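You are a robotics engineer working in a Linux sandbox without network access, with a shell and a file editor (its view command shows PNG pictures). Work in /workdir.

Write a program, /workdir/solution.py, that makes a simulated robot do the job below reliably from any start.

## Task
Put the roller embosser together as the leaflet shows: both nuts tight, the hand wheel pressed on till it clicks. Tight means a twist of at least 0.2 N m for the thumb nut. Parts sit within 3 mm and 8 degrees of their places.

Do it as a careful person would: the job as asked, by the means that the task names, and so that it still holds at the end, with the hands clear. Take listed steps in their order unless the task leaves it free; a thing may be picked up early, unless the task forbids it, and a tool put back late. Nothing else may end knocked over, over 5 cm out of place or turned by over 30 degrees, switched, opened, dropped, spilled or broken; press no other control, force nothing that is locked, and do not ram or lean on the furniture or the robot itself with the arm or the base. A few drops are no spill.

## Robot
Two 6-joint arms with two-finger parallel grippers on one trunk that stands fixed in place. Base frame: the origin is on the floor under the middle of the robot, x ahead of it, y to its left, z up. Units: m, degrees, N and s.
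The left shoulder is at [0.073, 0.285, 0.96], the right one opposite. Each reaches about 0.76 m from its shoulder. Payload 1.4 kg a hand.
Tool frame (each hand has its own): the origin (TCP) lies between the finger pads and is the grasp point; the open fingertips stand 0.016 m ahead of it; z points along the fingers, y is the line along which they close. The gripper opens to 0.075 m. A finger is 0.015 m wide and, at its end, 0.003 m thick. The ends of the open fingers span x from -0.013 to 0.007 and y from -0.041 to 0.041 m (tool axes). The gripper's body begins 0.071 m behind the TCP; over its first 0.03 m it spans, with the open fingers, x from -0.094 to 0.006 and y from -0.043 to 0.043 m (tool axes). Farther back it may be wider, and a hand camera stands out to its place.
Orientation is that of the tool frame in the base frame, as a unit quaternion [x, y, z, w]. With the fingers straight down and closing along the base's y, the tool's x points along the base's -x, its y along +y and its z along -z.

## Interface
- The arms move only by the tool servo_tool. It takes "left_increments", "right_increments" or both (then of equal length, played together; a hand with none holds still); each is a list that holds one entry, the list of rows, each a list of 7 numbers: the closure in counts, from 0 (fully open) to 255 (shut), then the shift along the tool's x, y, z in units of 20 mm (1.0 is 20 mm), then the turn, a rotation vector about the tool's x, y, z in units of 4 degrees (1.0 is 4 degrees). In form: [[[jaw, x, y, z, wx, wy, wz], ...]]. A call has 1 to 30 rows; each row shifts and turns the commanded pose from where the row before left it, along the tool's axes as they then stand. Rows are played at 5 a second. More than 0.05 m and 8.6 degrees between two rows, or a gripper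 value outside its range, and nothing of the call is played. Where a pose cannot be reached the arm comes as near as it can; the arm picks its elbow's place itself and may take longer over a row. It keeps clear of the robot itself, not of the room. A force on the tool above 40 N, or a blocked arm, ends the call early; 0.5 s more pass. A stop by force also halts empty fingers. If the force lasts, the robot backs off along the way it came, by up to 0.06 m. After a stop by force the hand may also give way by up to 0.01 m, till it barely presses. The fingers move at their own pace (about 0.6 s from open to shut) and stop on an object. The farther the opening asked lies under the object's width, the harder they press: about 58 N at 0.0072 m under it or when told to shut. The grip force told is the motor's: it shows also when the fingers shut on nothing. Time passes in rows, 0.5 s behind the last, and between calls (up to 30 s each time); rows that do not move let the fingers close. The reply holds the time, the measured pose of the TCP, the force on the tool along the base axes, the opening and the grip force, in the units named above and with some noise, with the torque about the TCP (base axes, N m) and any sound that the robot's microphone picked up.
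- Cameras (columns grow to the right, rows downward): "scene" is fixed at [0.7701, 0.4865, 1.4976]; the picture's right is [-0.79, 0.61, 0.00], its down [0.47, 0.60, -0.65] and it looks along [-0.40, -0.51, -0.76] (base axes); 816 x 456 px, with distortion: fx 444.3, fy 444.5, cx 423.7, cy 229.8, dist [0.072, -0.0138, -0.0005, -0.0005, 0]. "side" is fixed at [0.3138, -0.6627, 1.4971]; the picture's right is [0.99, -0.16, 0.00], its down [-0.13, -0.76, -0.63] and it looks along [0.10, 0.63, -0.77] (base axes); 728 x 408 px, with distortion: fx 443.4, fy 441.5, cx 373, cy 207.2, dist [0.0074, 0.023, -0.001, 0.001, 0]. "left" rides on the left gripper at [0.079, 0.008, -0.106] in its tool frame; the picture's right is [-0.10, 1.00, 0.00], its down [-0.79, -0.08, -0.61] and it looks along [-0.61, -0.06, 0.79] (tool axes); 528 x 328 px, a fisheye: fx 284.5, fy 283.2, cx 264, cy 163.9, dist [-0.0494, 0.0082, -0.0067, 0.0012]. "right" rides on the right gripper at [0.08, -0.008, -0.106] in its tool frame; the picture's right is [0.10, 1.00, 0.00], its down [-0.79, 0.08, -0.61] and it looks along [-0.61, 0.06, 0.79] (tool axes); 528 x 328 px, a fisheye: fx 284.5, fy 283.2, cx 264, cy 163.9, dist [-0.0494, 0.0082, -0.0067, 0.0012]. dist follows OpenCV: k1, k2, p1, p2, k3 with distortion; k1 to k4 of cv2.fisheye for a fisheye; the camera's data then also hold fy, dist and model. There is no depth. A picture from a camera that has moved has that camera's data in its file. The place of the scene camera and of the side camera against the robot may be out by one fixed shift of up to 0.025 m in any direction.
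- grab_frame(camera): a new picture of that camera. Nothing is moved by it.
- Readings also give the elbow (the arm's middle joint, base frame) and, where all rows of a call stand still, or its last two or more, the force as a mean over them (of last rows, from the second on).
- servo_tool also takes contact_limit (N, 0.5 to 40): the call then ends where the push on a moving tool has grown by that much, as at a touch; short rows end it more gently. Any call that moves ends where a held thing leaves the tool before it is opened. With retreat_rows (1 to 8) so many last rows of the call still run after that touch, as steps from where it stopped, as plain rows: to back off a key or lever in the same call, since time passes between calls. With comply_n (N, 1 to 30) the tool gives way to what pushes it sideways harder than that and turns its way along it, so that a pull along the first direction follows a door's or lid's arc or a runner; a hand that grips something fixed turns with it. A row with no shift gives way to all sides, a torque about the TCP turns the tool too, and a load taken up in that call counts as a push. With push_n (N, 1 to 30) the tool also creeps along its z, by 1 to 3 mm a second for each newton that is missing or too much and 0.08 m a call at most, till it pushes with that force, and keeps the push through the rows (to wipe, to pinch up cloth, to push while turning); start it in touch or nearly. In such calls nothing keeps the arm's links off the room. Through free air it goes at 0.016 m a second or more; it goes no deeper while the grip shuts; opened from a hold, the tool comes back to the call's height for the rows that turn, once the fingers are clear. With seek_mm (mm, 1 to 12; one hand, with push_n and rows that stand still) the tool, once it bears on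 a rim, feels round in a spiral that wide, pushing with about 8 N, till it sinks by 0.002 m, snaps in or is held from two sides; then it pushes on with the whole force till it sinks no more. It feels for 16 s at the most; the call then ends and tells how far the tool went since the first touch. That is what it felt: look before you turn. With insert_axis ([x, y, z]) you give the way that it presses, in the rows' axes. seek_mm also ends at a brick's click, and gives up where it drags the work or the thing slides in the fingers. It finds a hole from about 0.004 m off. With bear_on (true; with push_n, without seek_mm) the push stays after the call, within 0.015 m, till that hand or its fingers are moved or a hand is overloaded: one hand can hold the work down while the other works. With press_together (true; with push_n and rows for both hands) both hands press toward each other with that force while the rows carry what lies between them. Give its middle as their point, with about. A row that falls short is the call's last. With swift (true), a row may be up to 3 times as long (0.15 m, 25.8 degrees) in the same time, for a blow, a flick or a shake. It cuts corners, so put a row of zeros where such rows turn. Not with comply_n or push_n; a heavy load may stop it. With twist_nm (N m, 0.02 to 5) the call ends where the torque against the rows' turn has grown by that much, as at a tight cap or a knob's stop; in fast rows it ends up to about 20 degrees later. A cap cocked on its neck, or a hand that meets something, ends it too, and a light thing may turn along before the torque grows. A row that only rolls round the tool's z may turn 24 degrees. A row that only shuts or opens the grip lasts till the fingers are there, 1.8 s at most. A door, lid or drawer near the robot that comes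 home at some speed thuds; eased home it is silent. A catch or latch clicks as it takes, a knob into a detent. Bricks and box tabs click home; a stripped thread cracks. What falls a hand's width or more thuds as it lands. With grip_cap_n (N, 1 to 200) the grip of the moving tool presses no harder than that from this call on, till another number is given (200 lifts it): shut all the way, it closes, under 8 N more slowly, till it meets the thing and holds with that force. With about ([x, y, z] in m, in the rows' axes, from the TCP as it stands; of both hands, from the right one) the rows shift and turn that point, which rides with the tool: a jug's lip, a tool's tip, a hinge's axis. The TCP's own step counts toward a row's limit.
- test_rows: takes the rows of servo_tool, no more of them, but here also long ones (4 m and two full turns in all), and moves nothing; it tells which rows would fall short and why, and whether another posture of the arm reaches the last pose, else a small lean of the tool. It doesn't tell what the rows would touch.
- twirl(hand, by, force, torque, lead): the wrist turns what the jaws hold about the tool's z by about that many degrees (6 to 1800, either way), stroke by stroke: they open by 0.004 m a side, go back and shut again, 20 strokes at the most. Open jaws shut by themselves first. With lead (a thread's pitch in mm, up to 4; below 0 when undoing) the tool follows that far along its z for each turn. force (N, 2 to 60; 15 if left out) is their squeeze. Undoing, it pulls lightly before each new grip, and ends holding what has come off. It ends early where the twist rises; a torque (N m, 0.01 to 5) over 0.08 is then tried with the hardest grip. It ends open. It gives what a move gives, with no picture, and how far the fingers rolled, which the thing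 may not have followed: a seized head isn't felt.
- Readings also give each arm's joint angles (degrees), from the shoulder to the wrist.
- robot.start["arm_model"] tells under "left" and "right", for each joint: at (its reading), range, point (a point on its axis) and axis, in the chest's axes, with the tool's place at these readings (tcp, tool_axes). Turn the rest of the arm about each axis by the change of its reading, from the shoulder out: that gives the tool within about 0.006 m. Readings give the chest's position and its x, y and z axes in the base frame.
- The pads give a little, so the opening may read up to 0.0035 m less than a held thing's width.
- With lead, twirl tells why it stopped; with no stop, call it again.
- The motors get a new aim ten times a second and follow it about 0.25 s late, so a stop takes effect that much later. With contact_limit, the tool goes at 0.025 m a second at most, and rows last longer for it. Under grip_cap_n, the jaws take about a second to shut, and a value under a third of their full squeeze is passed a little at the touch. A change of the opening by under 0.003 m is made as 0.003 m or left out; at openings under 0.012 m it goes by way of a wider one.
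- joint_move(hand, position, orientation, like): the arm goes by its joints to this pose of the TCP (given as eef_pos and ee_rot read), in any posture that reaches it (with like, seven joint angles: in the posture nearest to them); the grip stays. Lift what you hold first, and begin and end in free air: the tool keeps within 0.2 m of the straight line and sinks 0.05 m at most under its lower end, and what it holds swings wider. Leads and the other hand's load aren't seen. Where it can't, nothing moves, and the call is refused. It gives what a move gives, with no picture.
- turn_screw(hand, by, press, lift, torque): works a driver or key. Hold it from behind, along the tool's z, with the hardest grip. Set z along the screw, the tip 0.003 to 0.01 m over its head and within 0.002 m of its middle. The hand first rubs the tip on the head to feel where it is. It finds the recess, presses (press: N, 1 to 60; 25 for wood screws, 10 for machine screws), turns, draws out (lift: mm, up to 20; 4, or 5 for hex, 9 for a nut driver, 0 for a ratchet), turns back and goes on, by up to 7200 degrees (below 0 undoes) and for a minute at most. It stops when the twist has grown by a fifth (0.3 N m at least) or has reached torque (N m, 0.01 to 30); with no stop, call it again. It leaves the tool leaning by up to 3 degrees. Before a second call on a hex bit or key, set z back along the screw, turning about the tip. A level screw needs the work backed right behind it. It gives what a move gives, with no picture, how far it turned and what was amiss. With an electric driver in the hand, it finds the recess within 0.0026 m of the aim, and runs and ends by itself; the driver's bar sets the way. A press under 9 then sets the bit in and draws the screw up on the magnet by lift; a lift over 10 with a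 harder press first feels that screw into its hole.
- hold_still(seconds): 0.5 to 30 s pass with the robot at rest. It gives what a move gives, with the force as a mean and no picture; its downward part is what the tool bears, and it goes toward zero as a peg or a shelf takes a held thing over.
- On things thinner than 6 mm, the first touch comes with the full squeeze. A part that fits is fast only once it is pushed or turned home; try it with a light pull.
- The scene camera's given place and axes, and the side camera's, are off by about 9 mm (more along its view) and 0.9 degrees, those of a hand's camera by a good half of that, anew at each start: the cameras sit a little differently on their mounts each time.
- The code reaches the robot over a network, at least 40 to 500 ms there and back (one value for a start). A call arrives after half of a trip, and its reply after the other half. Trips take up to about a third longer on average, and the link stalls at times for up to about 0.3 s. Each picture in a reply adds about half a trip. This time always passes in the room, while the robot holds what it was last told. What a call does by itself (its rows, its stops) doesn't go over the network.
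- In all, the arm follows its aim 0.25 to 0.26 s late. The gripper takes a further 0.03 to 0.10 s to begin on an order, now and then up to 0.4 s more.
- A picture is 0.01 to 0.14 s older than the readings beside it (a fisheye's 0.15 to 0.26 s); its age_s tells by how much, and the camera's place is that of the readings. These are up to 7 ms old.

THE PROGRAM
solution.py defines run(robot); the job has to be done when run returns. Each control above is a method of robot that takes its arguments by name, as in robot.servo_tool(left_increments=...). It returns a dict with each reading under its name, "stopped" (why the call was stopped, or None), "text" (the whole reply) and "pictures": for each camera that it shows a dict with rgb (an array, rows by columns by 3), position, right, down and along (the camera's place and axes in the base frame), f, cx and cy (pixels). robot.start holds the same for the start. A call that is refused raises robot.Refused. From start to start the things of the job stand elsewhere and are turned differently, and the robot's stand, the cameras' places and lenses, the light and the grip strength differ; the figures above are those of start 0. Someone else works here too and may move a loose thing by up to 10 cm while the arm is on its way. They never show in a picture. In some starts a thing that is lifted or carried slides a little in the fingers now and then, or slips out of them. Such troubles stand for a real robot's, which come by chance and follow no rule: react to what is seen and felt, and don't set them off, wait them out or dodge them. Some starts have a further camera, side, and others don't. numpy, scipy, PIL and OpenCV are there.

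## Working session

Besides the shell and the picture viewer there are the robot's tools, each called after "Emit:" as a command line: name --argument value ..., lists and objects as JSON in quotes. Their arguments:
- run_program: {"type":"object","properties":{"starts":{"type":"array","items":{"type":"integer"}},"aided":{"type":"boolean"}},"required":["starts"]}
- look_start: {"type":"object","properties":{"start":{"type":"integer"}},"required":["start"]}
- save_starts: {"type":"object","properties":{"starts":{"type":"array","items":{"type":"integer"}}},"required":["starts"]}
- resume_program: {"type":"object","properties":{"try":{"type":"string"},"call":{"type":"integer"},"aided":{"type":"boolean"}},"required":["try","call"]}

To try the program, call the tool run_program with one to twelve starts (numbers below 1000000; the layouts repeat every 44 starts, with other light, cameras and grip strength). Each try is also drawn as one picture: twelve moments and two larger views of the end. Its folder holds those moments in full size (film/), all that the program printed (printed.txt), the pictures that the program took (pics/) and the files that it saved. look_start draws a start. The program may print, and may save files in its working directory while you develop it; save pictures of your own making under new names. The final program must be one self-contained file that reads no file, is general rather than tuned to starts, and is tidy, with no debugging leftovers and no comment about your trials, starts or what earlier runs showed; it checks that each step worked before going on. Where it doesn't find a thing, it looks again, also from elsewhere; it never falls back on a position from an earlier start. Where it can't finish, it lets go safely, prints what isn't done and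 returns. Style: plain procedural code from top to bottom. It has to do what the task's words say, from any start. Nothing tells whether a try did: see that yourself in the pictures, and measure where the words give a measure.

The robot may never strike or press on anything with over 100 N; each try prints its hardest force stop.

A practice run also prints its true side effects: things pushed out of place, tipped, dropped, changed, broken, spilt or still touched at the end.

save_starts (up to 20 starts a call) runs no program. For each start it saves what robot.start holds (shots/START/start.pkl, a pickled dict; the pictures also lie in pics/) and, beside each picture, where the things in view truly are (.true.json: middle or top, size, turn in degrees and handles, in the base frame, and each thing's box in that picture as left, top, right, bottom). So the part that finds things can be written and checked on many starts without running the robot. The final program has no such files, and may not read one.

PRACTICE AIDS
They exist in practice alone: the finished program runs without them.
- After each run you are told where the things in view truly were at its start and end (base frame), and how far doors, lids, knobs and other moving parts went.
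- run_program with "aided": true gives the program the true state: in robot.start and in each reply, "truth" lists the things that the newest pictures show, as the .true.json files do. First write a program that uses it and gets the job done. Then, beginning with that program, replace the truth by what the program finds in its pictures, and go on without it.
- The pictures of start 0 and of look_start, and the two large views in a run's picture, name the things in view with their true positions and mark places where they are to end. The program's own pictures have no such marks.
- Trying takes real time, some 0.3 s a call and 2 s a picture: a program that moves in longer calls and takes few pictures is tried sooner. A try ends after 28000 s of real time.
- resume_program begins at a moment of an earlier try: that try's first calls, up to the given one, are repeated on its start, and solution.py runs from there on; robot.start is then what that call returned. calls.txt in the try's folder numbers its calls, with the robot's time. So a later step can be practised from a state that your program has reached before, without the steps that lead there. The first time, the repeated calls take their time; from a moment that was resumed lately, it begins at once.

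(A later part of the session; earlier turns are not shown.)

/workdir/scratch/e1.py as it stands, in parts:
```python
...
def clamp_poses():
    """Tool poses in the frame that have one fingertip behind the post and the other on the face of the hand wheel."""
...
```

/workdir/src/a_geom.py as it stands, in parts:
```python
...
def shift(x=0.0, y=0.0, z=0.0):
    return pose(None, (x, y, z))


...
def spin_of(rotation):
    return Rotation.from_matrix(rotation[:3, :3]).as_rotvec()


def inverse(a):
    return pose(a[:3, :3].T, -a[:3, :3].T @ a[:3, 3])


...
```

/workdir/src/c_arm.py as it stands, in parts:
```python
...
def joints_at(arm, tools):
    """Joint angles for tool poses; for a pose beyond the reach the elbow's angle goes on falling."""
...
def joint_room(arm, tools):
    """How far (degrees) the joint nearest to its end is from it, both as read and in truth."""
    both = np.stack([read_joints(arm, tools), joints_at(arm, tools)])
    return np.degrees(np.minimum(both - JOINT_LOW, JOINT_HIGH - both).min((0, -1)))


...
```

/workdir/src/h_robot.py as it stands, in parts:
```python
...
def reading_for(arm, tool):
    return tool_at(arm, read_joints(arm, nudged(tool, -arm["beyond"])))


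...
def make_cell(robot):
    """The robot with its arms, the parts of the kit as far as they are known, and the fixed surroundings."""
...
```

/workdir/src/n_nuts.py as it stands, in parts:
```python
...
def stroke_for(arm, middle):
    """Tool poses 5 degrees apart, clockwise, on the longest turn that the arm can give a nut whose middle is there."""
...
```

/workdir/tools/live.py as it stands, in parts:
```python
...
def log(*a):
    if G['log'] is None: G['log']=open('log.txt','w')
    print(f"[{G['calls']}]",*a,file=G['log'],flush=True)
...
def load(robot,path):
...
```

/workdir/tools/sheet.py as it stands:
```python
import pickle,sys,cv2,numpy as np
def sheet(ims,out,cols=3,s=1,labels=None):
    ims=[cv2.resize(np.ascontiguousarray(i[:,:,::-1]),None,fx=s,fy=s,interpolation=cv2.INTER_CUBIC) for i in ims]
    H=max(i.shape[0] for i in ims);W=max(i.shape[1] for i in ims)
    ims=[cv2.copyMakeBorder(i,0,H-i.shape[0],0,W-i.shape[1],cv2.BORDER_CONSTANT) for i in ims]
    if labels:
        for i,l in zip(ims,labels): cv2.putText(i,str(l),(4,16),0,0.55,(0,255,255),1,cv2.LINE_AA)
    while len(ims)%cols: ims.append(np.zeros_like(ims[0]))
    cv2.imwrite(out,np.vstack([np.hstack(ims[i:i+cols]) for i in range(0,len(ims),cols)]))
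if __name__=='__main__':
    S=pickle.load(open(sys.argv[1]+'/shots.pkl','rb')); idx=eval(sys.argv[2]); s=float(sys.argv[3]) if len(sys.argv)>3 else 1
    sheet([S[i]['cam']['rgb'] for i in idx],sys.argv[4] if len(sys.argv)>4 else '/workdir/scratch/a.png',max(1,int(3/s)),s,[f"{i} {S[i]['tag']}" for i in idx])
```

```bash
cd /workdir; for s in 8; do echo == $s; awk '/==== SEAT 11/{p=1} p' runs/029_start$s/log.txt | cut -c1-135 | grep -v '   r[0-9]' | head -150; done
```

```text
== 8
[316] ==== SEAT 11 thumb nut t=431
[316] PLAN nut t=431 cpu 0.3 right cost 10 moves 1 rise 0.0 open 40 w 26 skew 0
[319] hover True 0.60 [0.23 0.26 0.25 0.   0.01 0.1 ] match 0.75 beyond [-0.99 -1.05  0.26  0.01  0.07 -0.09]
[326] take True w 23.9 [-1.09  0.   -0.91  0.   -0.27  0.  ]
[328] look F0.66 [0.09 0.22 0.16] P0.62/201 slip [ 0.32 -0.04 -1.24 -0.21 -0.65 -0.  ] at [ 0.26  1.82 20.62  0.01 -0.34 -0.22] true [(
[334]   enter 10.0 -> 7.0
[334]   slide_down 6.0 -> 7.0
[336] put_in True
[338] look F0.51 [ 0.31  0.26 -0.08]
[338] CHECK true [(array([-0.3, -0.5,  6. ]), 0)]
[338] SAVED nut338
[339]        lag [-0.18 -1.34  0.49  0.22 -0.09 -0.42] F [-0.9, -0.3, 0.1] T [0.0, 0.02, -0.02] w 0.0429 
[340] look F0.50 [0.02 0.57 0.17]
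[341]        lag [-0.44 -1.34  1.51  0.   -0.39 -0.24] F [0.0, -0.1, 0.0] T [-0.03, 0.0, 0.04] w 0.0429 
[342]        lag [-0.21  0.21  0.15 -0.04 -0.59  0.43] F [6.2, 1.6, 0.7] T [-0.05, 0.15, 0.06] w 0.0243 
[343]        lag [-0.24 -2.44 -1.69  0.11  0.22 -0.24] F [4.4, 1.7, 0.8] T [-0.02, -0.01, -0.03] w 0.0433 
[344]        lag [-0.41  0.21 -1.35  0.17 -0.04  0.43] F [5.5, 2.0, 0.1] T [-0.04, 0.13, 0.06] w 0.0239 
[345]        lag [-0.14 -1.74 -1.69 -0.02  0.44  0.01] F [1.5, 1.5, -0.3] T [0.02, -0.02, -0.07] w 0.0429 
[346]        lag [-0.31  0.01 -1.75  0.01 -0.07  0.68] F [-3.6, 0.2, -0.2] T [0.12, -0.14, 0.08] w 0.0236 
[347]        lag [-0.64 -0.34 -1.79 -0.01  0.02 -0.08] F [1.5, 0.3, 2.4] T [0.02, 0.07, -0.07] w 0.0426 
[348]        lag [ 0.14 -0.7  -1.95 -0.11 -0.27  0.43] F [2.0, 0.4, 1.8] T [0.08, 0.03, 0.04] w 0.0236 
[349]        lag [-0.34 -1.54 -1.29 -0.05  0.18 -0.09] F [2.8, 1.4, 0.0] T [0.03, -0.01, -0.07] w 0.0426 
[350]        lag [ 0.37  0.04 -1.75 -0.25 -0.05  0.68] F [3.3, 1.5, 0.4] T [0.1, 0.0, 0.04] w 0.0236 
[351]        lag [-0.14  0.46 -1.49  0.21  0.16 -0.08] F [5.2, 4.0, 0.9] T [-0.06, 0.03, -0.02] w 0.0426 
[352]        lag [ 0.49 -1.18 -1.45 -0.05 -0.17  0.43] F [4.6, 0.4, -0.1] T [0.01, 0.07, 0.1] w 0.0236 
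[353]        lag [-0.44 -0.44 -1.49 -0.17 -0.01 -0.08] F [4.6, 2.4, 0.8] T [-0.01, 0.07, -0.04] w 0.0426 
[354]        lag [-0.05 -0.01 -1.55 -0.05 -0.17  0.68] F [4.0, 1.1, 0.3] T [0.0, 0.1, 0.08] w 0.0236 
[355]        lag [ 0.56 -0.84 -1.39  0.11  0.22 -0.24] F [5.0, 3.3, 0.1] T [-0.07, -0.02, -0.04] w 0.0426 
[356]        lag [-0.42  0.7  -1.55 -0.15 -0.11  0.58] F [5.2, 2.9, -0.1] T [0.13, -0.1, 0.07] w 0.0236 
[357]        lag [-0.14  0.26 -1.59  0.05  0.12 -0.08] F [-0.4, 0.5, 1.0] T [0.04, 0.0, -0.02] w 0.0426 
[358]        lag [ 0.48 -1.14 -1.65 -0.15 -0.11  0.58] F [0.1, 0.3, 0.0] T [0.03, -0.11, 0.04] w 0.0236 
[359]        lag [ 0.66 -1.14 -1.69  0.01  0.28  0.01] F [3.0, 1.6, 0.4] T [0.01, -0.04, -0.07] w 0.0426 
[360]        lag [ 0.15 -0.29 -1.45 -0.21 -0.21  0.43] F [5.6, 2.0, -0.2] T [-0.01, 0.1, 0.04] w 0.0236 
[361]        lag [-0.84 -0.44 -1.69  0.02  0.28 -0.34] F [2.7, 1.1, -0.1] T [-0.01, -0.02, -0.06] w 0.0426 
[362]        lag [-0.32  0.25 -1.55  0.01 -0.07  0.68] F [2.4, 1.0, 0.3] T [0.07, -0.12, 0.01] w 0.0236 
[363]        lag [-0.44 -1.14 -1.79  0.02  0.28 -0.34] F [-2.3, -2.2, -0.7] T [0.02, -0.04, -0.06] w 0.0426 
[364] STOPPED servo_tool stopped in row 20 (right hand): the torque grew by the amount asked; the commanded pose is now the measured on
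[364]        lag [0. 0. 0. 0. 0. 0.] F [-2.1, -0.2, 0.0] T [-0.06, 0.01, 0.0] w 0.0236 stopped in row 20 (right hand): the torque grew 
[365]        lag [ 0.1 -0.2  0.   0.   0.   0. ] F [-2.14, -0.04, 0.01] T [-0.02, -0.14, -0.03] w 0.0232 
[366]        lag [ 0.38 -0.    0.1  -0.06 -0.13  1.59] F [-0.1, 0.9, 0.6] T [0.08, -0.22, 0.13] w 0.0232 
[367]        lag [ 0.46 -0.    0.   -0.22 -0.19  1.66] F [0.5, 1.2, -0.1] T [0.16, -0.17, 0.16] w 0.0232 
[368]        lag [ 0.45 -0.1   0.   -0.06 -0.37  1.2 ] F [2.0, 0.9, 0.2] T [-0.04, 0.11, 0.13] w 0.0232 
[369]        lag [ 0.93 -0.9   0.   -0.   -0.32  1.8 ] F [0.7, 0.6, 0.7] T [-0.11, -0.29, 0.12] w 0.0232 
[370]        lag [ 0.42 -0.1   0.1   0.06 -0.27  1.97] F [0.3, 0.6, -0.2] T [0.01, -0.36, 0.25] w 0.0232 
[371]        lag [ 0.3  -1.29 -0.1  -0.04 -0.22  1.73] F [-5.8, -2.0, 0.3] T [0.04, -0.32, 0.11] w 0.0232 
[372]        lag [ 1.29 -1.69  0.1  -0.   -0.48  4.97] F [0.8, 0.8, -0.7] T [-0.09, -0.37, 0.16] w 0.0232 
[373]        lag [ 1.19 -1.09  0.2   0.19 -0.18  3.92] F [1.05, 0.1, 0.03] T [-0.01, 0.0, 0.03] w 0.0433 
[374]        lag [-0.12 -1.83 -2.3  -0.01  0.24  3.59] F [0.3, -0.4, -2.0] T [0.01, -0.01, 0.02] w 0.0433 
[374] SCREWED True t=566
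[374] SAVED s11
[374] ==== SEAT 12 thumb nut t=566
[374] PLAN nut t=566 cpu 0.2 right cost 10 moves 1 rise 0.0 open 40 w 26 skew 0
[376] hover True 0.81 [0.97 1.1  0.28 0.   0.01 1.32] match 0.68 beyond [0.22 1.1  0.2  0.15 0.13 0.03]
[383] take True w 24.7 [-1.29  0.    0.94  0.    0.24  0.  ]
[385] look F0.48 [-0.82 -0.55 -0.41] P0.52/206 slip [-0.21  0.01 -0.63 -0.18 -0.49 -0.  ] at [-3.91 10.33 25.72 -0.21 -0.58  3.86] true
[388] look F0.48 [-0.05 -0.24 -0.14] P0.50/206 slip [-0.19  0.02 -0.67 -0.17 -0.53 -0.  ] at [ 0.17 -0.51 18.03 -0.1  -0.25  0.52] true
[392]   enter 10.0 -> 6.9
[392]   slide_down 6.0 -> 6.9
[394] put_in True
[396] look F0.52 [ 0.01 -0.24  0.09]
[396] CHECK true [(array([-0.4,  0.2,  6. ]), 0)]
[396] SAVED nut396
[397]        lag [-5.4  -9.4   2.89  0.49  0.09  3.36] F [-0.8, -0.4, 1.1] T [0.01, 0.02, -0.02] w 0.0429 
[398] look F0.63 [-0.55  2.05  0.2 ]
[399]        lag [-4.45 -9.8  14.04  0.08 -0.7   3.25] F [0.0, 1.0, 7.5] T [0.16, -0.03, 0.04] w 0.0426 
[400]        lag [ 8.6   4.9  16.14  3.84 -3.72  2.85] F [4.3, 2.6, 5.9] T [-0.02, 0.05, 0.09] w 0.0213 
[401]        lag [ 3.1  -1.9  14.64  2.41 -2.23  3.13] F [1.99, 0.58, 6.06] T [-0.03, 0.03, 0.03] w 0.0 
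[402]        lag [ 3.3  -2.01 14.74  2.51 -2.26  3.34] F [3.3, 1.2, 6.1] T [-0.04, 0.01, 0.04] w 0.0 
[403]        lag [ -4.85 -15.8   14.64  -0.86  -0.61   2.52] F [-2.1, -3.0, 5.3] T [0.11, -0.05, -0.04] w 0.0433 
[404]        lag [ 0.12 -4.38 15.04  1.84 -1.79  3.74] F [1.6, 0.7, 6.9] T [-0.05, 0.01, 0.07] w 0.0213 
[405]        lag [ -5.08 -11.78  14.44   0.49  -0.1    3.26] F [-0.22, -1.32, 6.11] T [-0.1, 0.05, 0.04] w 0.0 
[406]        lag [ -5.39 -11.79  14.44   0.51  -0.12   3.59] F [0.7, -1.1, 7.6] T [-0.02, 0.02, 0.01] w 0.0 
[407]        lag [-2.95 -8.9   1.14  0.37 -0.56  3.26] F [0.2, -1.3, 0.5] T [0.02, 0.03, -0.02] w 0.0426 
[408]        lag [-3.54 -2.15  2.04  1.31 -0.87  3.73] F [4.4, 2.9, -0.1] T [0.02, 0.07, 0.04] w 0.0239 
[409]        lag [-3.04 -2.85  1.74  1.24 -0.73  3.37] F [0.29, 0.71, -0.13] T [-0.13, 0.07, 0.04] w 0.0236 
[410]        lag [-2.94 -2.76  1.74  1.13 -0.73  3.38] F [1.6, 1.8, 0.1] T [0.02, -0.03, 0.06] w 0.0232 
[411]        lag [-2.65 -2.97  1.74  1.28 -0.72  3.45] F [1.2, 1.9, -0.1] T [-0.02, 0.0, 0.01] w 0.0232 
[412]        lag [-3.35 -2.88  1.54  1.43 -0.72  3.66] F [-1.1, 0.0, 0.3] T [0.0, 0.02, 0.07] w 0.0232 
[413]        lag [-4.65 -5.78  1.34  0.75 -0.27  3.5 ] F [-0.84, -0.19, 0.13] T [0.06, -0.01, 0.01] w 0.0433 
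[414]        lag [-8.16 -7.99 -1.65  0.22  0.48  3.5 ] F [0.5, -0.2, -1.2] T [0.07, 0.04, 0.03] w 0.0433 
[414] SCREWED True t=623
[414] SAVED s12
[414] ==== SEAT 13 feed plate t=623
[414] PLAN feed t=623 cpu 0.1 right cost 12 moves 1 rise 0.0 open 17 w 3 skew 0
[416] hover True 0.70 [ 0.35  0.93 -0.51  0.02  0.26  0.03] match 0.91 beyond [-0.51 -0.54 -0.53 -0.11  0.04 -0.04]
[423] take True w 1.9 [1.53 0.   1.46 0.   0.23 0.  ]
[425] look F0.64 [-0.23 -1.78 -0.35] P0.80/1063 slip [-0.08 -0.1   0.53  0.43  0.4   0.11] at [ 1.31  2.49 26.81  0.16  0.07  3.64] tru
[428] look F0.60 [ 0.04 -0.12 -0.13] P0.83/644 slip [ 0.04 -0.06  0.55  0.44  0.04  0.09] at [ 1.5   0.58 14.67 -0.42 -0.01  0.11] true
[434]   enter 8.0 -> 2.7
[435]   slide_down 0.0 -> 1.4
[437] put_in True
[439] look F0.59 [-0.11  1.13  0.36]
[439] CHECK true [(array([ 0.7, -0.2,  1.5]), 0)]
[439] SAVED s13
[439] ==== SEAT 14 hand wheel t=652
[439] PLAN wheel t=652 cpu 0.0 right cost 15 moves 1 rise 0.0 open 62 w 48 skew 0
[441] hover True 0.58 [-0.25  2.38  0.63 -0.    0.    0.17] match 0.92 beyond [-1.3   1.26  0.37  0.01  0.16 -0.04]
[448] take True w 46.7 [ 0.57  0.   -1.21  0.    0.29  0.  ]
[451] look F0.47 [1.88 1.22 0.68] P0.27/64 slip [-0.51  0.05 -0.26 -0.    1.15 -0.07] at [27.76 13.56  4.77 -0.74  0.69  2.41] true []
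[454] look F0.59 [0.92 0.18 0.11] P0.00/0 slip [ 0. -0. -0. -0.  0.  0.] at [20.64  0.65 -1.4   0.34 -1.31 -0.08] true []
[460]   enter 14.0 -> 11.6
[461]   slide_down 2.0 -> -0.5
[463] put_in True
[465] look F0.54 [-0.07 -2.65 -0.76]
[465] CHECK true [(array([ 0.6,  0.8, -1. ]), 90)]
[465] SAVED wheel465
[466]        lag [ 17.23 -10.99  -3.39  -0.12   0.33   3.14] F [-1.7, 1.9, -2.4] T [-0.04, -0.08, -0.05] w 0.0528 
[467]        lag [ 0.63  0.21  1.11  0.45 -0.27  0.51] F [3.7, -2.3, 1.8] T [-0.04, -0.02, 0.05] w 0.0528 
[468]        lag [ 0.94  0.72  2.41 -0.5   0.44  0.37] F [-0.4, 3.4, -0.2] T [-0.02, 0.02, 0.01] w 0.0581 
[469] look F0.63 [-0.75  0.27 -0.38]
[470]        lag [-8.42 -5.78 22.55 -0.89  0.83  0.69] F [-1.1, -0.7, 1.7] T [-0.03, 0.01, 0.04] w 0.0581 
[471]        lag [-18.17 -12.45  43.97  -1.27   1.22   1.04] F [0.0, 0.6, 0.0] T [-0.03, 0.03, 0.06] w 0.0581 
[472]        lag [-27.91 -19.12  65.38  -1.66   1.6    1.4 ] F [-0.2, 0.1, -0.8] T [0.0, 0.0, 0.03] w 0.0581 
[473]        lag [-54.25 -35.77 120.73  -2.2    2.15   1.76] F [-1.4, 0.6, 0.3] T [0.01, -0.02, 0.0] w 0.0581 
[474]        lag [-76.64 -49.91 167.78  -2.67   2.62   2.06] F [-0.2, -0.4, 0.0] T [0.01, 0.04, 0.01] w 0.0581 
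[475]        lag [-99.03 -64.06 214.74  -3.13   3.08   2.37] F [0.0, -0.4, -0.4] T [0.03, 0.09, 0.03] w 0.0581 
[476]        lag [-98.73 -63.56 214.14  -2.75   3.07   2.35] F [-0.28, -0.71, 0.29] T [0.0, 0.01, 0.0] w 0.0 
[477]        lag [-98.43 -63.66 214.34  -2.74   2.73   2.2 ] F [-0.33, -0.11, 0.28] T [0.0, 0.01, -0.01] w 0.0585 
[478]        lag [-93.83 -60.2  212.83  -2.05   2.59   2.21] F [0.8, -0.6, -1.2] T [-0.06, -0.01, -0.04] w 0.0585 
[478] PRESSED False t=711
[478] SAVED wheel478
[479]        lag [-30.17 -40.79  99.79  -1.44   1.06   0.39] F [0.5, 2.1, -0.7] T [-0.03, -0.01, 0.02] w 0.0585 
[480]        lag [-1.37  0.11  2.29 -0.57  0.2   0.35] F [-0.4, -0.4, 0.6] T [0.0, 0.02, 0.03] w 0.0585 
[481] look F0.66 [1.13 1.07 0.17]
[482]        lag [-13.41  -5.69  22.    -0.43   0.41   0.44] F [0.0, 0.1, 0.2] T [-0.01, 0.01, 0.01] w 0.0585 
[483]        lag [-25.89 -11.87  42.92  -0.37   0.61   0.54] F [-0.5, -0.2, 0.4] T [0.01, 0.03, 0.02] w 0.0585 
[484]        lag [-38.37 -18.05  63.83  -0.3    0.81   0.64] F [-0.4, -0.1, -0.3] T [0.0, 0.0, 0.04] w 0.0585 
[485]        lag [-68.   -34.25 118.6   -0.32   1.15   0.69] F [-0.4, -0.1, 0.0] T [0.01, 0.03, 0.04] w 0.0585 
[486]        lag [-93.2  -47.93 165.15  -0.34   1.43   0.73] F [-0.3, -0.9, 0.6] T [0.0, 0.04, 0.02] w 0.0585 
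[487]        lag [-118.39  -61.62  211.71   -0.35    1.72    0.77] F [0.2, 0.2, 0.6] T [0.03, 0.0, 0.02] w 0.0585 
[488]        lag [-117.59  -61.22  211.11   -0.15    1.8     0.46] F [-0.45, 0.1, -0.03] T [-0.03, -0.02, 0.03] w 0.0 
[489]        lag [-117.29  -61.42  211.11   -0.09    1.55    0.48] F [-0.01, -0.94, -0.12] T [0.04, 0.0, 0.02] w 0.0581 
[490]        lag [-115.45  -60.65  209.55    0.54    1.17    0.44] F [0.8, 0.0, -0.1] T [-0.03, -0.01, 0.0] w 0.0581 
[490] PRESSED False t=724
[490] SAVED wheel490
[491]        lag [-41.51 -44.15  90.01   0.07   0.55  -0.26] F [0.2, 4.9, -1.1] T [-0.01, 0.01, -0.01] w 0.0581 
[492]        lag [-1.21 -1.95  1.31 -0.83  0.53 -0.14] F [-0.8, 0.0, -0.3] T [0.01, 0.03, 0.03] w 0.0581 
[493] look F0.69 [0.32 0.24 0.05]
[494]        lag [-13.56  -7.54  20.84  -0.78   0.84  -0.24] F [-0.9, 5.1, 1.2] T [-0.03, 0.07, 0.0] w 0.0581 
[495]        lag [-25.14 -13.46  41.21  -0.82   1.17  -0.35] F [0.4, -0.1, 0.9] T [-0.01, -0.03, 0.0] w 0.0581 
[496]        lag [-36.77 -19.42  61.63  -0.87   1.49  -0.46] F [0.5, 1.1, 0.0] T [-0.01, -0.02, -0.03] w 0.0581 
[497]        lag [-65.41 -35.38 115.82  -1.01   1.97  -0.66] F [-0.8, 0.8, 0.3] T [-0.03, 0.03, -0.01] w 0.0581 
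[498]        lag [-89.76 -48.95 161.88  -1.13   2.38  -0.82] F [-0.9, 0.9, 0.3] T [0.01, 0.02, -0.01] w 0.0581 
[499]        lag [-114.11  -62.52  207.94   -1.26    2.79   -0.99] F [-0.7, 0.8, 1.0] T [0.0, 0.01, 0.0] w 0.0581 
[500]        lag [-113.71  -62.32  208.04   -1.09    2.47   -0.84] F [-0.08, 0.62, -0.15] T [0.0, 0.03, -0.04] w 0.0 
[501]        lag [-112.71  -63.92  208.14   -1.61    2.31   -1.  ] F [0.21, -1.53, 0.0] T [0.0, 0.04, 0.06] w 0.0581 
[502]        lag [-110.6   -59.04  207.56   -0.55    2.18   -1.  ] F [0.6, -0.3, -0.2] T [0.02, -0.01, 0.01] w 0.0581 
[502] PRESSED False t=737
[504] END t=744 cpu 46
```

```bash
cd /workdir; cat src/k_plan.py
```

```text
# ---------------------------------------------------------------- planning how to take a part and where to put it

def seat(kind, name, y, z, x=0.0, turned=np.eye(4)):
    return {"kind": kind, "name": name, "pose": shift(x * MM, y * MM, z * MM) @ turned}


def pair(kind, name, z, turned=np.eye(4)):
    return [seat(kind, name, AXIS_Y, z, x, turned) for x in (-SLOT_X, SLOT_X)]


# The parts' places in the frame, in the leaflet's order.
SEATS = (pair("half", "lower half bearing", SILL + 7) + [seat("rubber", "rubber roller", AXIS_Y, SILL + 14)]
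         + pair("double", "double bearing", SILL + 29) + [seat("flower", "flower roller", AXIS_Y, SILL + 44)]
         + pair("half", "upper half bearing", SILL + 51, turn(X, 180)) + pair("pad", "spring pad", SILL + 64)
         + [seat("bridge", "top bridge", AXIS_Y, POST_TOP + 3)]
         + [seat("nut", "thumb nut", AXIS_Y + s * STUD_Y, POST_TOP + 11, s * SLOT_X) for s in (-1, 1)]
         + [seat("feed", "feed plate", FEED_Y, FEED_TOP + 5.5), seat("wheel", "hand wheel", AXIS_Y, SILL + 14, 104)])
SLIDERS = ("half", "double", "pad")
SMALL = SLIDERS + ("nut",)
HALF_TURNS = [np.eye(4), turn(Z, 180)]
ALL_HALF_TURNS = HALF_TURNS + [turn(X, 180), turn(Y, 180)]
ROLLS = [turn(X, angle) for angle in range(0, 360, 10)]
# The turns after which a part is the same as before.
SYMMETRIES = {"half": HALF_TURNS, "double": ALL_HALF_TURNS, "pad": ALL_HALF_TURNS, "bridge": HALF_TURNS, "feed": HALF_TURNS,
              "rubber": ROLLS, "flower": ROLLS, "wheel": ROLLS,
              "nut": [turn(Z, angle) @ turn(X, over) for angle in range(0, 360, 15) for over in (0, 180)]}


def patch(*boxes):
    """Points a millimetre apart on flat boxes."""
    return np.vstack([np.stack(np.meshgrid(*[spaced(*sorted(span), 1) for span in np.reshape(box, (3, 2))]), -1).reshape(-1, 3) for box in boxes])


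def pinches(axis, width, lobes, anchors, depths, least, angles=range(0, 360, 10), extra=0.0):
    """Grasps across an axis, with an anchor so far before the TCP, whose fingers cover the least area (mm2) of each lobe."""
    closing, first, found = np.eye(3)[axis], Z if axis < 2 else X, []
    for angle in angles:
        along = -spin(np.radians(angle) * closing) @ first
        for sign in (1, -1):
            axes = np.transpose([np.cross(sign * closing, along), sign * closing, along])
            for anchor in anchors:
                for aside, depth in [(aside, depth) for aside in (0, -4) for depth in depths]:
                    tcp = anchor - axes @ (aside, 0, depth)
                    x, _, z = np.transpose((np.vstack(lobes) - tcp) @ axes)
                    covered = (z < 14.5) & (x < 5.5) & (x > np.interp(-z, -FINGER[:, 0], FINGER[:, 1]) + 1)
                    area = min(part.sum() for part in np.split(covered, len(lobes)))
                    if area >= least:
                        cost = extra + 12 * np.sqrt(least / area) + 0.3 * abs(aside) + 0.08 * np.linalg.norm(anchor)
                        found.append((pose(axes, tcp * MM), width * MM, cost, axis))
    return found


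def slider_grasps(height, upper, lower):
    top, middle = height / 2, [np.zeros(3)]
    face = patch((0, 0, -5.5, 5.5, lower - top, top - upper), *[(0, 0, t * 5.5, t * 16, -top, top) for t in (-1, 1)])
    depths = (5, 9, 12, 15, 19) if height > 20 else (5, 8, 10, 11.5, 13, 14.5)
    return (pinches(0, 19, [face], middle, depths, 40)
            + pinches(1, 32, [patch((s * 6.5, s * 9.5, 0, 0, -top, top)) for s in (-1, 1)], middle, depths, 5, extra=8)
            + [grasp for s in (-1, 1) for grasp in pinches(1, 32, [patch((s * 6.5, s * 9.5, 0, 0, -top, top))], [s * 8 * X], (6, 10), 22, extra=30)]
            + pinches(2, height, [patch((-9.5, 9.5, t * 5.5, t * 11, 0, 0)) for t in (-1, 1)], middle, (5, 8, 10), 8, extra=5))


def make_grasps(kind):
    """The grasps of a kind of part: poses of the tool in its frame, widths, costs and closing axes."""
    from_above, middle = range(-50, 51, 10), [np.zeros(3)]
    if kind in SLIDERS:
        found = slider_grasps(*{"half": (14, 5, 0), "double": (30, 5, 5), "pad": (12, 0, 0)}[kind])
    elif kind in ROLLERS:
        found = pinches(1, 30, [patch((-49, 49, 0, 0, -1.5, 1.5))], np.outer((0, -15, 15, -28, 28), X), (5, 8), 30, from_above)
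    elif kind == "bridge":
        found = pinches(1, 24, [patch((-66, 66, 0, 0, -3, 3))], np.outer((0, -25, 25, -50, 50), X), (9, 11, 12.5, 14), 10, from_above)
        found += pinches(0, 24, [patch((80, 80, 13, 30, -3, 3))], [np.array([80, 22.5, 0])], (11, 12.5, 14), 15, from_above, 30)
        found += pinches(0, 24, [patch((80, 80, -13, -30, -3, 3))], [np.array([80, -22.5, 0])], (11, 12.5, 14), 15, from_above, 30)
    elif kind == "feed":
        found = pinches(1, 44, [patch((-66, 66, 0, 0, -5.5, -1.5))], np.outer((0, -20, 20), X) - 3.5 * Z, (8, 10, 12), 25, from_above)
        found += pinches(0, 3, [patch((48.5, 48.5, -22, 22, -1.5, 5.5))], np.outer((-12, 12), Y) + (48.5, 0, 2), (11, 12.5, 14), 20, from_above)
    elif kind == "nut":
        found = pinches(1, 26, [patch((-1.5, 1.5, 0, 0, -5, 5))], middle, (9, 11, 12, 13.5), 12, range(-90, 91, 10))
        found += pinches(2, 10, [patch((-9, 9, -9, 9, 0, 0))], middle, (10, 14), 40, [90], 5)
    else:
        found = pinches(1, 48, [patch((-7, 7, 0, 0, -1.5, 1.5))], middle, (5,), 25, from_above)
        found += pinches(0, 14, [patch((0, 0, -17, 17, -17, 17))], middle, (10, 18), 60, [0], 5)
    return dict(zip(("poses", "widths", "costs", "axes"), map(np.array, zip(*found))))


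def rise_past(pieces, points, direction, margin):
    """How far the points have to move in a direction to be past the convex pieces, grown by the margin, for good."""
    planes, starts = np.vstack(pieces), np.cumsum([0] + [len(piece) for piece in pieces[:-1]])
    slope = planes[:, :3] @ direction
    slope[np.abs(slope) < 1e-6] = 1e-6
    where = (margin - planes[:, 3:] - planes[:, :3] @ points.T) / slope[:, None]
    leave = np.minimum.reduceat(np.where(slope[:, None] > 0, where, np.inf), starts)
    enter = np.maximum.reduceat(np.where(slope[:, None] < 0, where, -np.inf), starts)
    return leave[enter < leave].max(initial=-1.0)


def needed_rise(tool, opening, things, direction, margin):
    """How far the gripper has to be drawn back in a direction to be clear of the things from there on."""
    gripper, rises = gripper_shape(opening), [-1.0]
    for thing in things:
        local = inverse(thing["pose"]) @ tool
        points, corners, way = apply(local, gripper["points"]), thing["shape"]["corners"], direction @ thing["pose"][:3, :3]
        low, high = corners.min(0) - 0.03, corners.max(0) + 0.03
        near = ((points > low) & (points < high)).all(1)
        if near.any():
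            rises.append(rise_past(thing["shape"]["pieces"], points[near], way, margin))
            if thing["kind"] not in ("ground", "leaflet", "stand"):
                edges = apply(inverse(local), thing["shape"]["points"][::2])
                rises.append(rise_past(gripper["pieces"], edges[np.abs(edges[:, 1]) < 0.07], -direction @ tool[:3, :3], margin))
    return max(rises)


# The gripper's outermost points: those of a finger, which move with it, and those of the body and the camera.
FINGER_POINTS = np.array([(6, 0, 16), (-4.7, 0, 16), (6, 2.6, 16), (-4.7, 2.6, 16), (-13.2, 2, 8), (-12, 8, -12), (-45, 7, -26), (-94, 10, -42)]) * MM
BODY_POINTS = np.array([(x, y, z) for x, half_width, z in ((-96, 48, -56), (8, 48, -56), (98, 22, -92)) for y in (-half_width, 0, half_width)]) * MM
LEAST_GAP = {"bridge": 0.2 * MM, "nut": 0.8 * MM}
# How far a part may be left to fall or slide into its place, and onto the mat.
MOST_DROP, MOST_DROP_ON_MAT = {"half": 18 * MM, "double": 12 * MM, "pad": 6 * MM, "rubber": 3 * MM, "flower": 3 * MM}, 5 * MM
REGRASP_COST = 45
HOVER = 0.04
# Turns of the tool against a grasp (degrees). A part squares itself in closing fingers, and falls flat where it is let go tipped.
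SQUARE = [(0, 0, 0)]
ASKEW = [(a, 0, b) for a in (0, 12, -12, 24, -24) for b in (0, 12, -12, 24, -24)]
TIPPED = [(0, a, 0) for a in (0, 12, -12, 24, -24)]


def outer_points(tools, openings):
    """For each tool pose and opening, the gripper's outermost points."""
    finger = FINGER_POINTS + np.multiply.outer(openings, Y / 2)[:, None]
    points = np.hstack([finger, finger * (1, -1, 1), np.tile(BODY_POINTS, (len(tools), 1, 1))])
    return points @ tools[:, :3, :3].transpose(0, 2, 1) + tools[:, None, :3, 3]


def touching(points, things):
    """Which sets of points have one inside one of the things."""
    found = np.zeros(len(points), bool)
    if len(points):
        low, high = points.min((0, 1)), points.max((0, 1))
        for thing in things:
            corners = apply(thing["pose"], thing["shape"]["corners"])
            if (corners.min(0) < high).all() and (corners.max(0) > low).all():
                near = ((points > corners.min(0)) & (points < corners.max(0))).all(2) & ~found[:, None]
                found[np.nonzero(near)[0][distance_to(thing["shape"]["pieces"], apply(inverse(thing["pose"]), points[near])) < 0]] = True
    return found


def reach_costs(cell, tools):
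    """For each arm and tool pose, a cost that grows with the tilt and near the joints' ends; infinite beyond them."""
    costs = []
    for arm in cell["arms"]:
        room = joint_room(arm, tools)
        close = np.maximum(0.15 - np.hypot(*(tools[:, :2, 3] - arm["shoulder"][:2]).T), 0)
        roll = np.abs(np.degrees(joints_at(arm, tools)[:, 4:])) @ (0.05, 0.03)
        costs.append(np.where(room > 0, 0.2 * np.maximum(9 - room, 0) ** 2 + 1000 * close + roll, np.inf))
    return np.array(costs) + 0.005 * np.degrees(np.arccos(np.clip(-tools[:, 2, 2], -1, 1))) ** 2


def obstacles(cell, thing):
    return [other for other in cell["things"] + [cell["rests"], cell["leaflet"]] if other is not thing]


def station(cell, thing, where, role, skews=SQUARE):
    """A pose where a part is taken, laid down or seated, with the costs of that by arm, variant (symmetry and skew) and grasp."""
    kind = thing["kind"]
    if kind not in cell["grasps"]:
        cell["grasps"][kind] = make_grasps(kind)
    grasps, symmetries = cell["grasps"][kind], np.array(SYMMETRIES[kind] * len(skews))
    skews = np.repeat(skews, len(SYMMETRIES[kind]), axis=0)
    turns = np.array([nudged(np.eye(4), np.r_[0, 0, 0, np.radians(skew)], 0.01 * Z) for skew in skews])
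    poses, sizes = where @ symmetries, np.linalg.norm(skews, axis=1)
    usable = np.einsum("vi,gij,vj->vg", poses[:, 2, :3], grasps["poses"][:, :3, :3], turns[:, :3, 2]) < -0.55
    if role == "seat":
        usable &= grasps["axes"] == (0 if kind in SLIDERS + ("feed",) else 1)
    variant, grasp = np.nonzero(usable)
    tools = poses[variant] @ grasps["poses"][grasp] @ turns[variant]
    drops = {"take": 0 * sizes, "lay": MOST_DROP_ON_MAT + 0.2 * MM * sizes, "seat": 0 * sizes + MOST_DROP.get(kind, 0)}[role]
    points = outer_points(tools, grasps["widths"][grasp] + 5 * MM) + drops[variant, None, None] * Z
    free = ~touching(points, [cell["ground"], STAND] + obstacles(cell, thing))
    costs = np.full((2,) + usable.shape, np.inf, np.float32)
    costs[:, variant[free], grasp[free]] = reach_costs(cell, tools[free]) + grasps["costs"][grasp[free]] / 2 + sizes[variant[free]]
    return {"role": role, "poses": poses, "symmetries": symmetries, "turns": turns, "sizes": sizes, "drops": drops,
            "costs": costs, "best": costs.min(1), "checked": {}}


def check_grasp(cell, thing, place, variant, grasp):
    """Raises the cost of a grasp at a station by what stands in its way, and notes how it is done. Returns the rise in cost."""
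    kind, grasps, others = thing["kind"], cell["grasps"][thing["kind"]], obstacles(cell, thing)
    tool, width = place["poses"][variant] @ grasps["poses"][grasp] @ place["turns"][variant], grasps["widths"][grasp]
    held, rise, extra = tool @ inverse(grasps["poses"][grasp]), 0.0, np.inf
    way = cell["frame"]["pose"][:3, 0] if (kind, place["role"]) == ("wheel", "seat") else Z
    if place["role"] == "take":
        for side, margin, cost in ((7, 3, 0), (4.5, 2, 6), (3, 0.8, 20)):
            opening = min(width + (2 * side + 0.45 * place["sizes"][variant]) * MM, 0.074)
            if (needed_rise(tool, opening, [cell["ground"]], Z, LEAST_GAP.get(kind, 1.2 * MM)) <= 0
                    and needed_rise(tool, opening, others, -tool[:3, 2], margin * MM) <= 0):
                eye = apply(tool, cell["arms"][0]["mount"][:3, 3] * (1, 0, 1) - HOVER * Z)
                extra = cost + 40 * blocked(STAND["shape"]["pieces"], thing["pose"][None, :3, 3] - 0.015 * X, eye)[0]
                break
    else:
        opening = width + (5 if place["role"] == "seat" else 12) * MM
        rise = max(needed_rise(tool, opening, others + [cell["ground"]], way, 1.5 * MM), needed_rise(tool, width, others, way, 1.5 * MM), 0)
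        if place["role"] == "lay":
            rise = max(rise, cell["mat"]["pose"][2, 3] - apply(held, thing["shape"]["corners"])[:, 2].min())
        if rise <= place["drops"][variant]:
            extra = 700 * rise
    if extra < np.inf and needed_rise(shift(*0.03 * way[:2]) @ tool, opening, [STAND], Z, 0.012) > 0:
        extra = np.inf
    place["checked"][variant, grasp] = {"opening": opening, "rise": rise, "held": held, "pose": place["poses"][variant],
                                        "symmetry": place["symmetries"][variant], "skew": place["turns"][variant]}
    place["costs"][:, variant, grasp] += extra
    place["best"][:, grasp] = place["costs"][:, :, grasp].min(1)
    return extra


def cheapest_way(start, stages, goal):
    """The cheapest series of moves from the start by way of up to two stages: its cost, and for each move its ends, arm and grasp."""
    arriving, onward = [goal["best"]], []
    if stages:
        laying, taking = [np.array([stage[end]["best"] for stage in stages]) for end in (0, 1)]
        for _ in range(2):
            onward.append((taking + arriving[-1]).min((1, 2)) + REGRASP_COST)
            arriving.append((laying + onward[-1][:, None, None]).min(0))
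    totals = [(start["best"] + table).min() for table in arriving]
    moves, here = [], start
    for level in range(int(np.argmin(totals)), -1, -1):
        arm, grasp = np.unravel_index((here["best"] + arriving[level]).argmin(), here["best"].shape)
        there, following = stages[np.argmin(laying[:, arm, grasp] + onward[level - 1])] if level else (goal, None)
        moves.append((here, there, arm, grasp))
        here = following
    return min(totals), moves


def first_move(cell, thing, start, stages, goal, bound=np.inf):
    """The first move on the cheapest way all of whose grasps are free of obstacles, or None if that costs more than the bound."""
    for _ in range(1500):
        cost, moves = cheapest_way(start, stages, goal)
        if cost >= bound:
            break
        ends = [(place, place["costs"][arm, :, grasp].argmin(), grasp) for here, there, arm, grasp in moves for place in (here, there)]
        if not any(end[1:] not in end[0]["checked"] and check_grasp(cell, thing, *end) > 2 for end in ends):
            (_, there, arm, grasp), grasps = moves[0], cell["grasps"][thing["kind"]]
            taking, release = [place["checked"][variant, grasp] for place, variant, _ in ends[:2]]
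            return {"cost": cost, "moves": len(moves), "thing": thing, "arm": cell["arms"][arm], "final": there["role"] == "seat", "release": release,
                    "grasp": grasps["poses"][grasp], "width": grasps["widths"][grasp], **{key: taking[key] for key in ("opening", "symmetry", "skew")}}
    return None


def room_on_mat(cell, things):
    """For each spot of the grid, how far it is from the things; tall things count as nearer."""
    room = np.full(GRID.shape[:2], np.inf)
    for thing in things:
        points = apply(inverse(cell["mat"]["pose"]) @ thing["pose"], thing["shape"]["skin"])
        for height in (-1, 0.02, 0.04, 0.08):
            free = np.ones(GRID.shape[:2], np.uint8)
            free[grid_places(points[points[:, 2] > height])] = 0
            room = np.minimum(room, 4 * MM * cv2.distanceTransform(free, cv2.DIST_L2, 5) - 0.6 * max(height, 0))
    return room


def grid_places(points):
    """The rows and columns of the grid's spots nearest to points given on the mat."""
    places = ((points[..., :2] - GRID[0, 0, :2]) / (4 * MM)).round().astype(int)
    return tuple(np.moveaxis(np.clip(places, 0, np.array(GRID.shape[:2]) - 1), -1, 0))


def resting_places(cell, thing, avoid=()):
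    """Poses in which the part can lie on the mat: for each way of lying and each arm, one that it reaches well and that has room round it."""
    kind, mat, found = thing["kind"], cell["mat"]["pose"], []
    room = room_on_mat(cell, cell["things"] + [cell["rests"]] + list(avoid))
    spots = GRID[::3, ::3][(np.abs(GRID[::3, ::3, :2]) < (MAT_HALF - 30) * MM).all(2)]
    distances = [np.abs(np.linalg.norm((apply(mat, spots) - arm["shoulder"])[:, :2], axis=1) - 0.31) for arm in cell["arms"]]
    for lie in [lie for lie, _ in LIES[kind] if lie is UPRIGHT or kind == "half" and lie is not ON_END]:
        for yaw in range(0, 360 if kind == "wheel" or lie is ON_SIDE else 180, 20):
            outline_points = spots[:, None] + apply(turn(Z, yaw) @ lie, thing["shape"]["points"][::12])
            crowding = 4 * np.maximum(0.03 - room[grid_places(outline_points)].min(1), 0)
            crowding += 2 * np.maximum(np.abs(outline_points[..., :2]) - MAT_HALF * MM, 0).max((1, 2))
            for distance in distances:
                best = np.argmin(distance + crowding + (crowding > 0.1))
                found.append(resting(cell, kind, mat @ shift(*spots[best]) @ turn(Z, yaw) @ lie))
    return found


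def plan_move(cell, things, where):
    """The next move of whichever of the parts is most easily brought to a pose in the frame, or None."""
    kind, best = things[0]["kind"], None
    goal = station(cell, things[0], where, "seat")
    for taking, laying, good_enough in ((SQUARE, None, 55), (ASKEW, None, 70), (ASKEW, SQUARE, 130), (ASKEW, TIPPED, np.inf)):
        places = resting_places(cell, things[0]) if laying and kind not in ROLLERS else []
        stages = [(station(cell, things[0], place, "lay", laying if kind in SMALL else SQUARE), station(cell, things[0], place, "take")) for place in places]
        for thing in things:
            start = station(cell, thing, thing["pose"], "take", taking if kind in SMALL + ("bridge",) else SQUARE)
            best = first_move(cell, thing, start, stages, goal, best["cost"] if best else np.inf) or best
        if best and best["cost"] < good_enough:
            break
    return best


def plan_aside(cell, thing, avoid):
    """A move of a part to a free spot that is clear of the things to be avoided, or None."""
    start, best = station(cell, thing, thing["pose"], "take", ASKEW), None
    for place in resting_places(cell, thing, avoid):
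        best = first_move(cell, thing, start, [], station(cell, thing, place, "lay", TIPPED), best["cost"] if best else np.inf) or best
    return best
```

```bash
cd /workdir; grep -h "TRAVEL FAILED" runs/02[4-9]*/log.txt | cut -c1-150; grep -l "TRAVEL FAILED" runs/02[4-9]*/log.txt; ls runs/029_start*/*.pkl | grep -E "nut|wheel"; grep -l test_rows runs/*/calls.txt; cat tools/lib.py
```

```text
[273] TRAVEL FAILED right [ -1.97   0.25 -59.93   0.14   0.42   0.22]
[310] TRAVEL FAILED right [ -1.2    1.31 -22.69   0.09   0.25   0.33]
runs/027_start2/log.txt
runs/029_start2/nut350.pkl
runs/029_start5/nut408.pkl
runs/029_start5/nut474.pkl
runs/029_start5/wheel601.pkl
runs/029_start5/wheel613.pkl
runs/029_start5/wheel625.pkl
runs/029_start7/nut321.pkl
runs/029_start7/nut378.pkl
runs/029_start7/wheel506.pkl
runs/029_start7/wheel518.pkl
runs/029_start7/wheel530.pkl
runs/029_start8/nut338.pkl
runs/029_start8/nut396.pkl
runs/029_start8/wheel465.pkl
runs/029_start8/wheel478.pkl
runs/029_start8/wheel490.pkl
runs/006_start0/calls.txt
import glob,pickle,sys,os,time
def src(*names):
    g={}
    code=''.join(open(f).read() for f in sorted(glob.glob('/workdir/src/*.py')) if not names or os.path.basename(f)[0] in names)
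    return code
```

```bash
cd /workdir; cp solution.py scratch/sol_stub.py; cat > solution.py <<'E'
import sys; sys.path.insert(0,'/workdir/tools')
from live import *
def long_row(a,b,jaw=0):
    s=inverse(a)@b
    return [jaw]+(s[:3,3]/0.02).tolist()+(np.degrees(spin_of(s))/4).tolist()
def run(robot):
    cell=make_cell(robot)
    y=robot.start['left_eef_pos']
    st=8 if abs(robot.start['chest position'][2]-pickle.load(open('/workdir/shots/8/start.pkl','rb'))['chest position'][2])<4e-4 and np.allclose(y,pickle.load(open('/workdir/shots/8/start.pkl','rb'))['left_eef_pos'],atol=2e-3) else 2
    log('start',st)
    r=robot.test_rows(left_increments=[[[0,0,0,0,0,0,0]]]);log(r['text'],[k for k in r])
    if st==8:
        c=load(None,'/workdir/runs/029_start8/wheel465.pkl')
        for side in (0,1):
          for k,clamp in enumerate(clamp_poses()):
            arm=c['arms'][side];a0=cell['arms'][side]
            tools=[c['frame']['pose']@clamp@shift(z=-d) for d in(0.1,0.07,0.035,0)]
            if joint_room(arm,tools[-1])<0: continue
            rd=[a0['read']]+[reading_for(arm,t) for t in tools]
            log(arm['hand'],k,[np.degrees(joints_at(arm,x)) for x in rd[1:]],[x[:3,3]*1000 for x in rd[1:]],'\n',rd[-1])
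            r=robot.test_rows(**{arm['hand']+'_increments':[[long_row(a,b) for a,b in zip(rd,rd[1:])]]});log(r['text'])
    else:
        c=load(None,'/workdir/runs/029_start2/nut350.pkl')
        nut=[t for t in c['things'] if t['kind']=='nut' and t['seat']][0]
        middle=nut['pose'][:3,3]
        for side in (0,1):
            arm=c['arms'][side];a0=cell['arms'][side]
            tools=stroke_for(arm,middle)
            if not tools: continue
            rd=[a0['read']]+[reading_for(arm,t) for t in tools[::2]]
            log(arm['hand'],middle,len(tools));log(np.degrees(joints_at(arm,np.array(rd[1:]))))
            r=robot.test_rows(**{arm['hand']+'_increments':[[long_row(a,b) for a,b in zip(rd,rd[1:])]]});log(r['text'])
E
```

```text
(no output)
```

Emit:
run_program --starts '[2,8]' --aided true

```text
start 2: the program ran to its end; ended at 1 s after 3 calls; force stops 0; side effects: none; picture: runs/030_start2/film.png
truly, at the start (base frame, m): embosser frame middle [0.443, -0.007, 0.805], turned -23.0 degrees; half bearing middle [0.467, -0.367, 0.756], turned 104.0 degrees; double bearing middle [0.344, -0.136, 0.764], turned -26.0 degrees; half bearing middle [0.353, -0.334, 0.756], turned -91.0 degrees; spring pad middle [0.411, -0.235, 0.755], turned -180.0 degrees; half bearing middle [0.398, -0.285, 0.756], turned -32.0 degrees; double bearing middle [0.326, -0.408, 0.755], turned -116.0 degrees; half bearing middle [0.421, -0.173, 0.756], turned -91.0 degrees; spring pad middle [0.386, -0.377, 0.753], turned -15.0 degrees; rubber roller middle [0.376, 0.249, 0.764], turned -1.0 degrees; flower roller middle [0.452, 0.257, 0.764], turned 179.0 degrees; top bridge middle [0.579, 0.272, 0.76], turned 73.0 degrees; feed plate middle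 [0.564, -0.265, 0.762], turned -91.0 degrees; thumb nut middle [0.523, -0.372, 0.754], turned 168.0 degrees; thumb nut middle [0.576, -0.367, 0.754], turned -149.0 degrees; hand wheel middle [0.491, -0.184, 0.773], turned 179.0 degrees
truly, at the end (base frame, m): embosser frame middle [0.443, -0.007, 0.805], turned -23.0 degrees; half bearing middle [0.467, -0.367, 0.756], turned 104.0 degrees; double bearing middle [0.344, -0.136, 0.764], turned -26.0 degrees; half bearing middle [0.353, -0.334, 0.756], turned -91.0 degrees; spring pad middle [0.411, -0.235, 0.755], turned -180.0 degrees; half bearing middle [0.398, -0.285, 0.756], turned -32.0 degrees; double bearing middle [0.326, -0.408, 0.755], turned -116.0 degrees; half bearing middle [0.421, -0.173, 0.756], turned -91.0 degrees; spring pad middle [0.386, -0.377, 0.753], turned -15.0 degrees; rubber roller middle [0.376, 0.249, 0.764], turned -1.0 degrees; flower roller middle [0.452, 0.257, 0.764], turned 179.0 degrees; top bridge middle [0.579, 0.272, 0.76], turned 73.0 degrees; feed plate middle [0.564, -0.265, 0.762], turned -91.0 degrees; thumb nut middle [0.523, -0.372, 0.754], turned 168.0 degrees; thumb nut middle [0.576, -0.367, 0.754], turned -149.0 degrees; hand wheel middle [0.491, -0.184, 0.773], turned 179.0 degrees

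start 8: the program ran to its end; ended at 1 s after 4 calls; force stops 0; side effects: none; picture: runs/030_start8/film.png
truly, at the start (base frame, m): embosser frame middle [0.434, -0.051, 0.805], turned 36.0 degrees; half bearing middle [0.355, -0.282, 0.756], turned 89.0 degrees; double bearing middle [0.282, -0.266, 0.759], turned -83.0 degrees; half bearing middle [0.34, -0.392, 0.756], turned -90.0 degrees; spring pad middle [0.427, -0.449, 0.746], turned -81.0 degrees; half bearing middle [0.441, -0.277, 0.756], turned 78.0 degrees; double bearing middle [0.468, -0.331, 0.764], turned 93.0 degrees; half bearing middle [0.406, -0.23, 0.756], turned -90.0 degrees; spring pad middle [0.558, -0.429, 0.755], turned -168.0 degrees; rubber roller middle [0.354, 0.19, 0.764], turned 0.0 degrees; flower roller middle [0.431, 0.2, 0.764], turned -180.0 degrees; top bridge middle [0.545, 0.275, 0.76], turned 78.0 degrees; feed plate middle [0.55, -0.32, 0.762], turned -90.0 degrees; thumb nut middle [0.423, -0.316, 0.754], turned -179.0 degrees; thumb nut middle [0.513, -0.42, 0.754], turned 62.0 degrees; hand wheel middle [0.476, -0.24, 0.773], turned -180.0 degrees
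truly, at the end (base frame, m): embosser frame middle [0.434, -0.051, 0.805], turned 36.0 degrees; half bearing middle [0.355, -0.282, 0.756], turned 89.0 degrees; double bearing middle [0.282, -0.266, 0.759], turned -83.0 degrees; half bearing middle [0.34, -0.392, 0.756], turned -90.0 degrees; spring pad middle [0.427, -0.449, 0.746], turned -81.0 degrees; half bearing middle [0.441, -0.277, 0.756], turned 78.0 degrees; double bearing middle [0.468, -0.331, 0.764], turned 93.0 degrees; half bearing middle [0.406, -0.23, 0.756], turned -90.0 degrees; spring pad middle [0.558, -0.429, 0.755], turned -168.0 degrees; rubber roller middle [0.354, 0.19, 0.764], turned 0.0 degrees; flower roller middle [0.431, 0.2, 0.764], turned -180.0 degrees; top bridge middle [0.545, 0.275, 0.76], turned 78.0 degrees; feed plate middle [0.55, -0.32, 0.762], turned -90.0 degrees; thumb nut middle [0.423, -0.316, 0.754], turned -179.0 degrees; thumb nut middle [0.513, -0.42, 0.754], turned 62.0 degrees; hand wheel middle [0.476, -0.24, 0.773], turned -180.0 degrees
```

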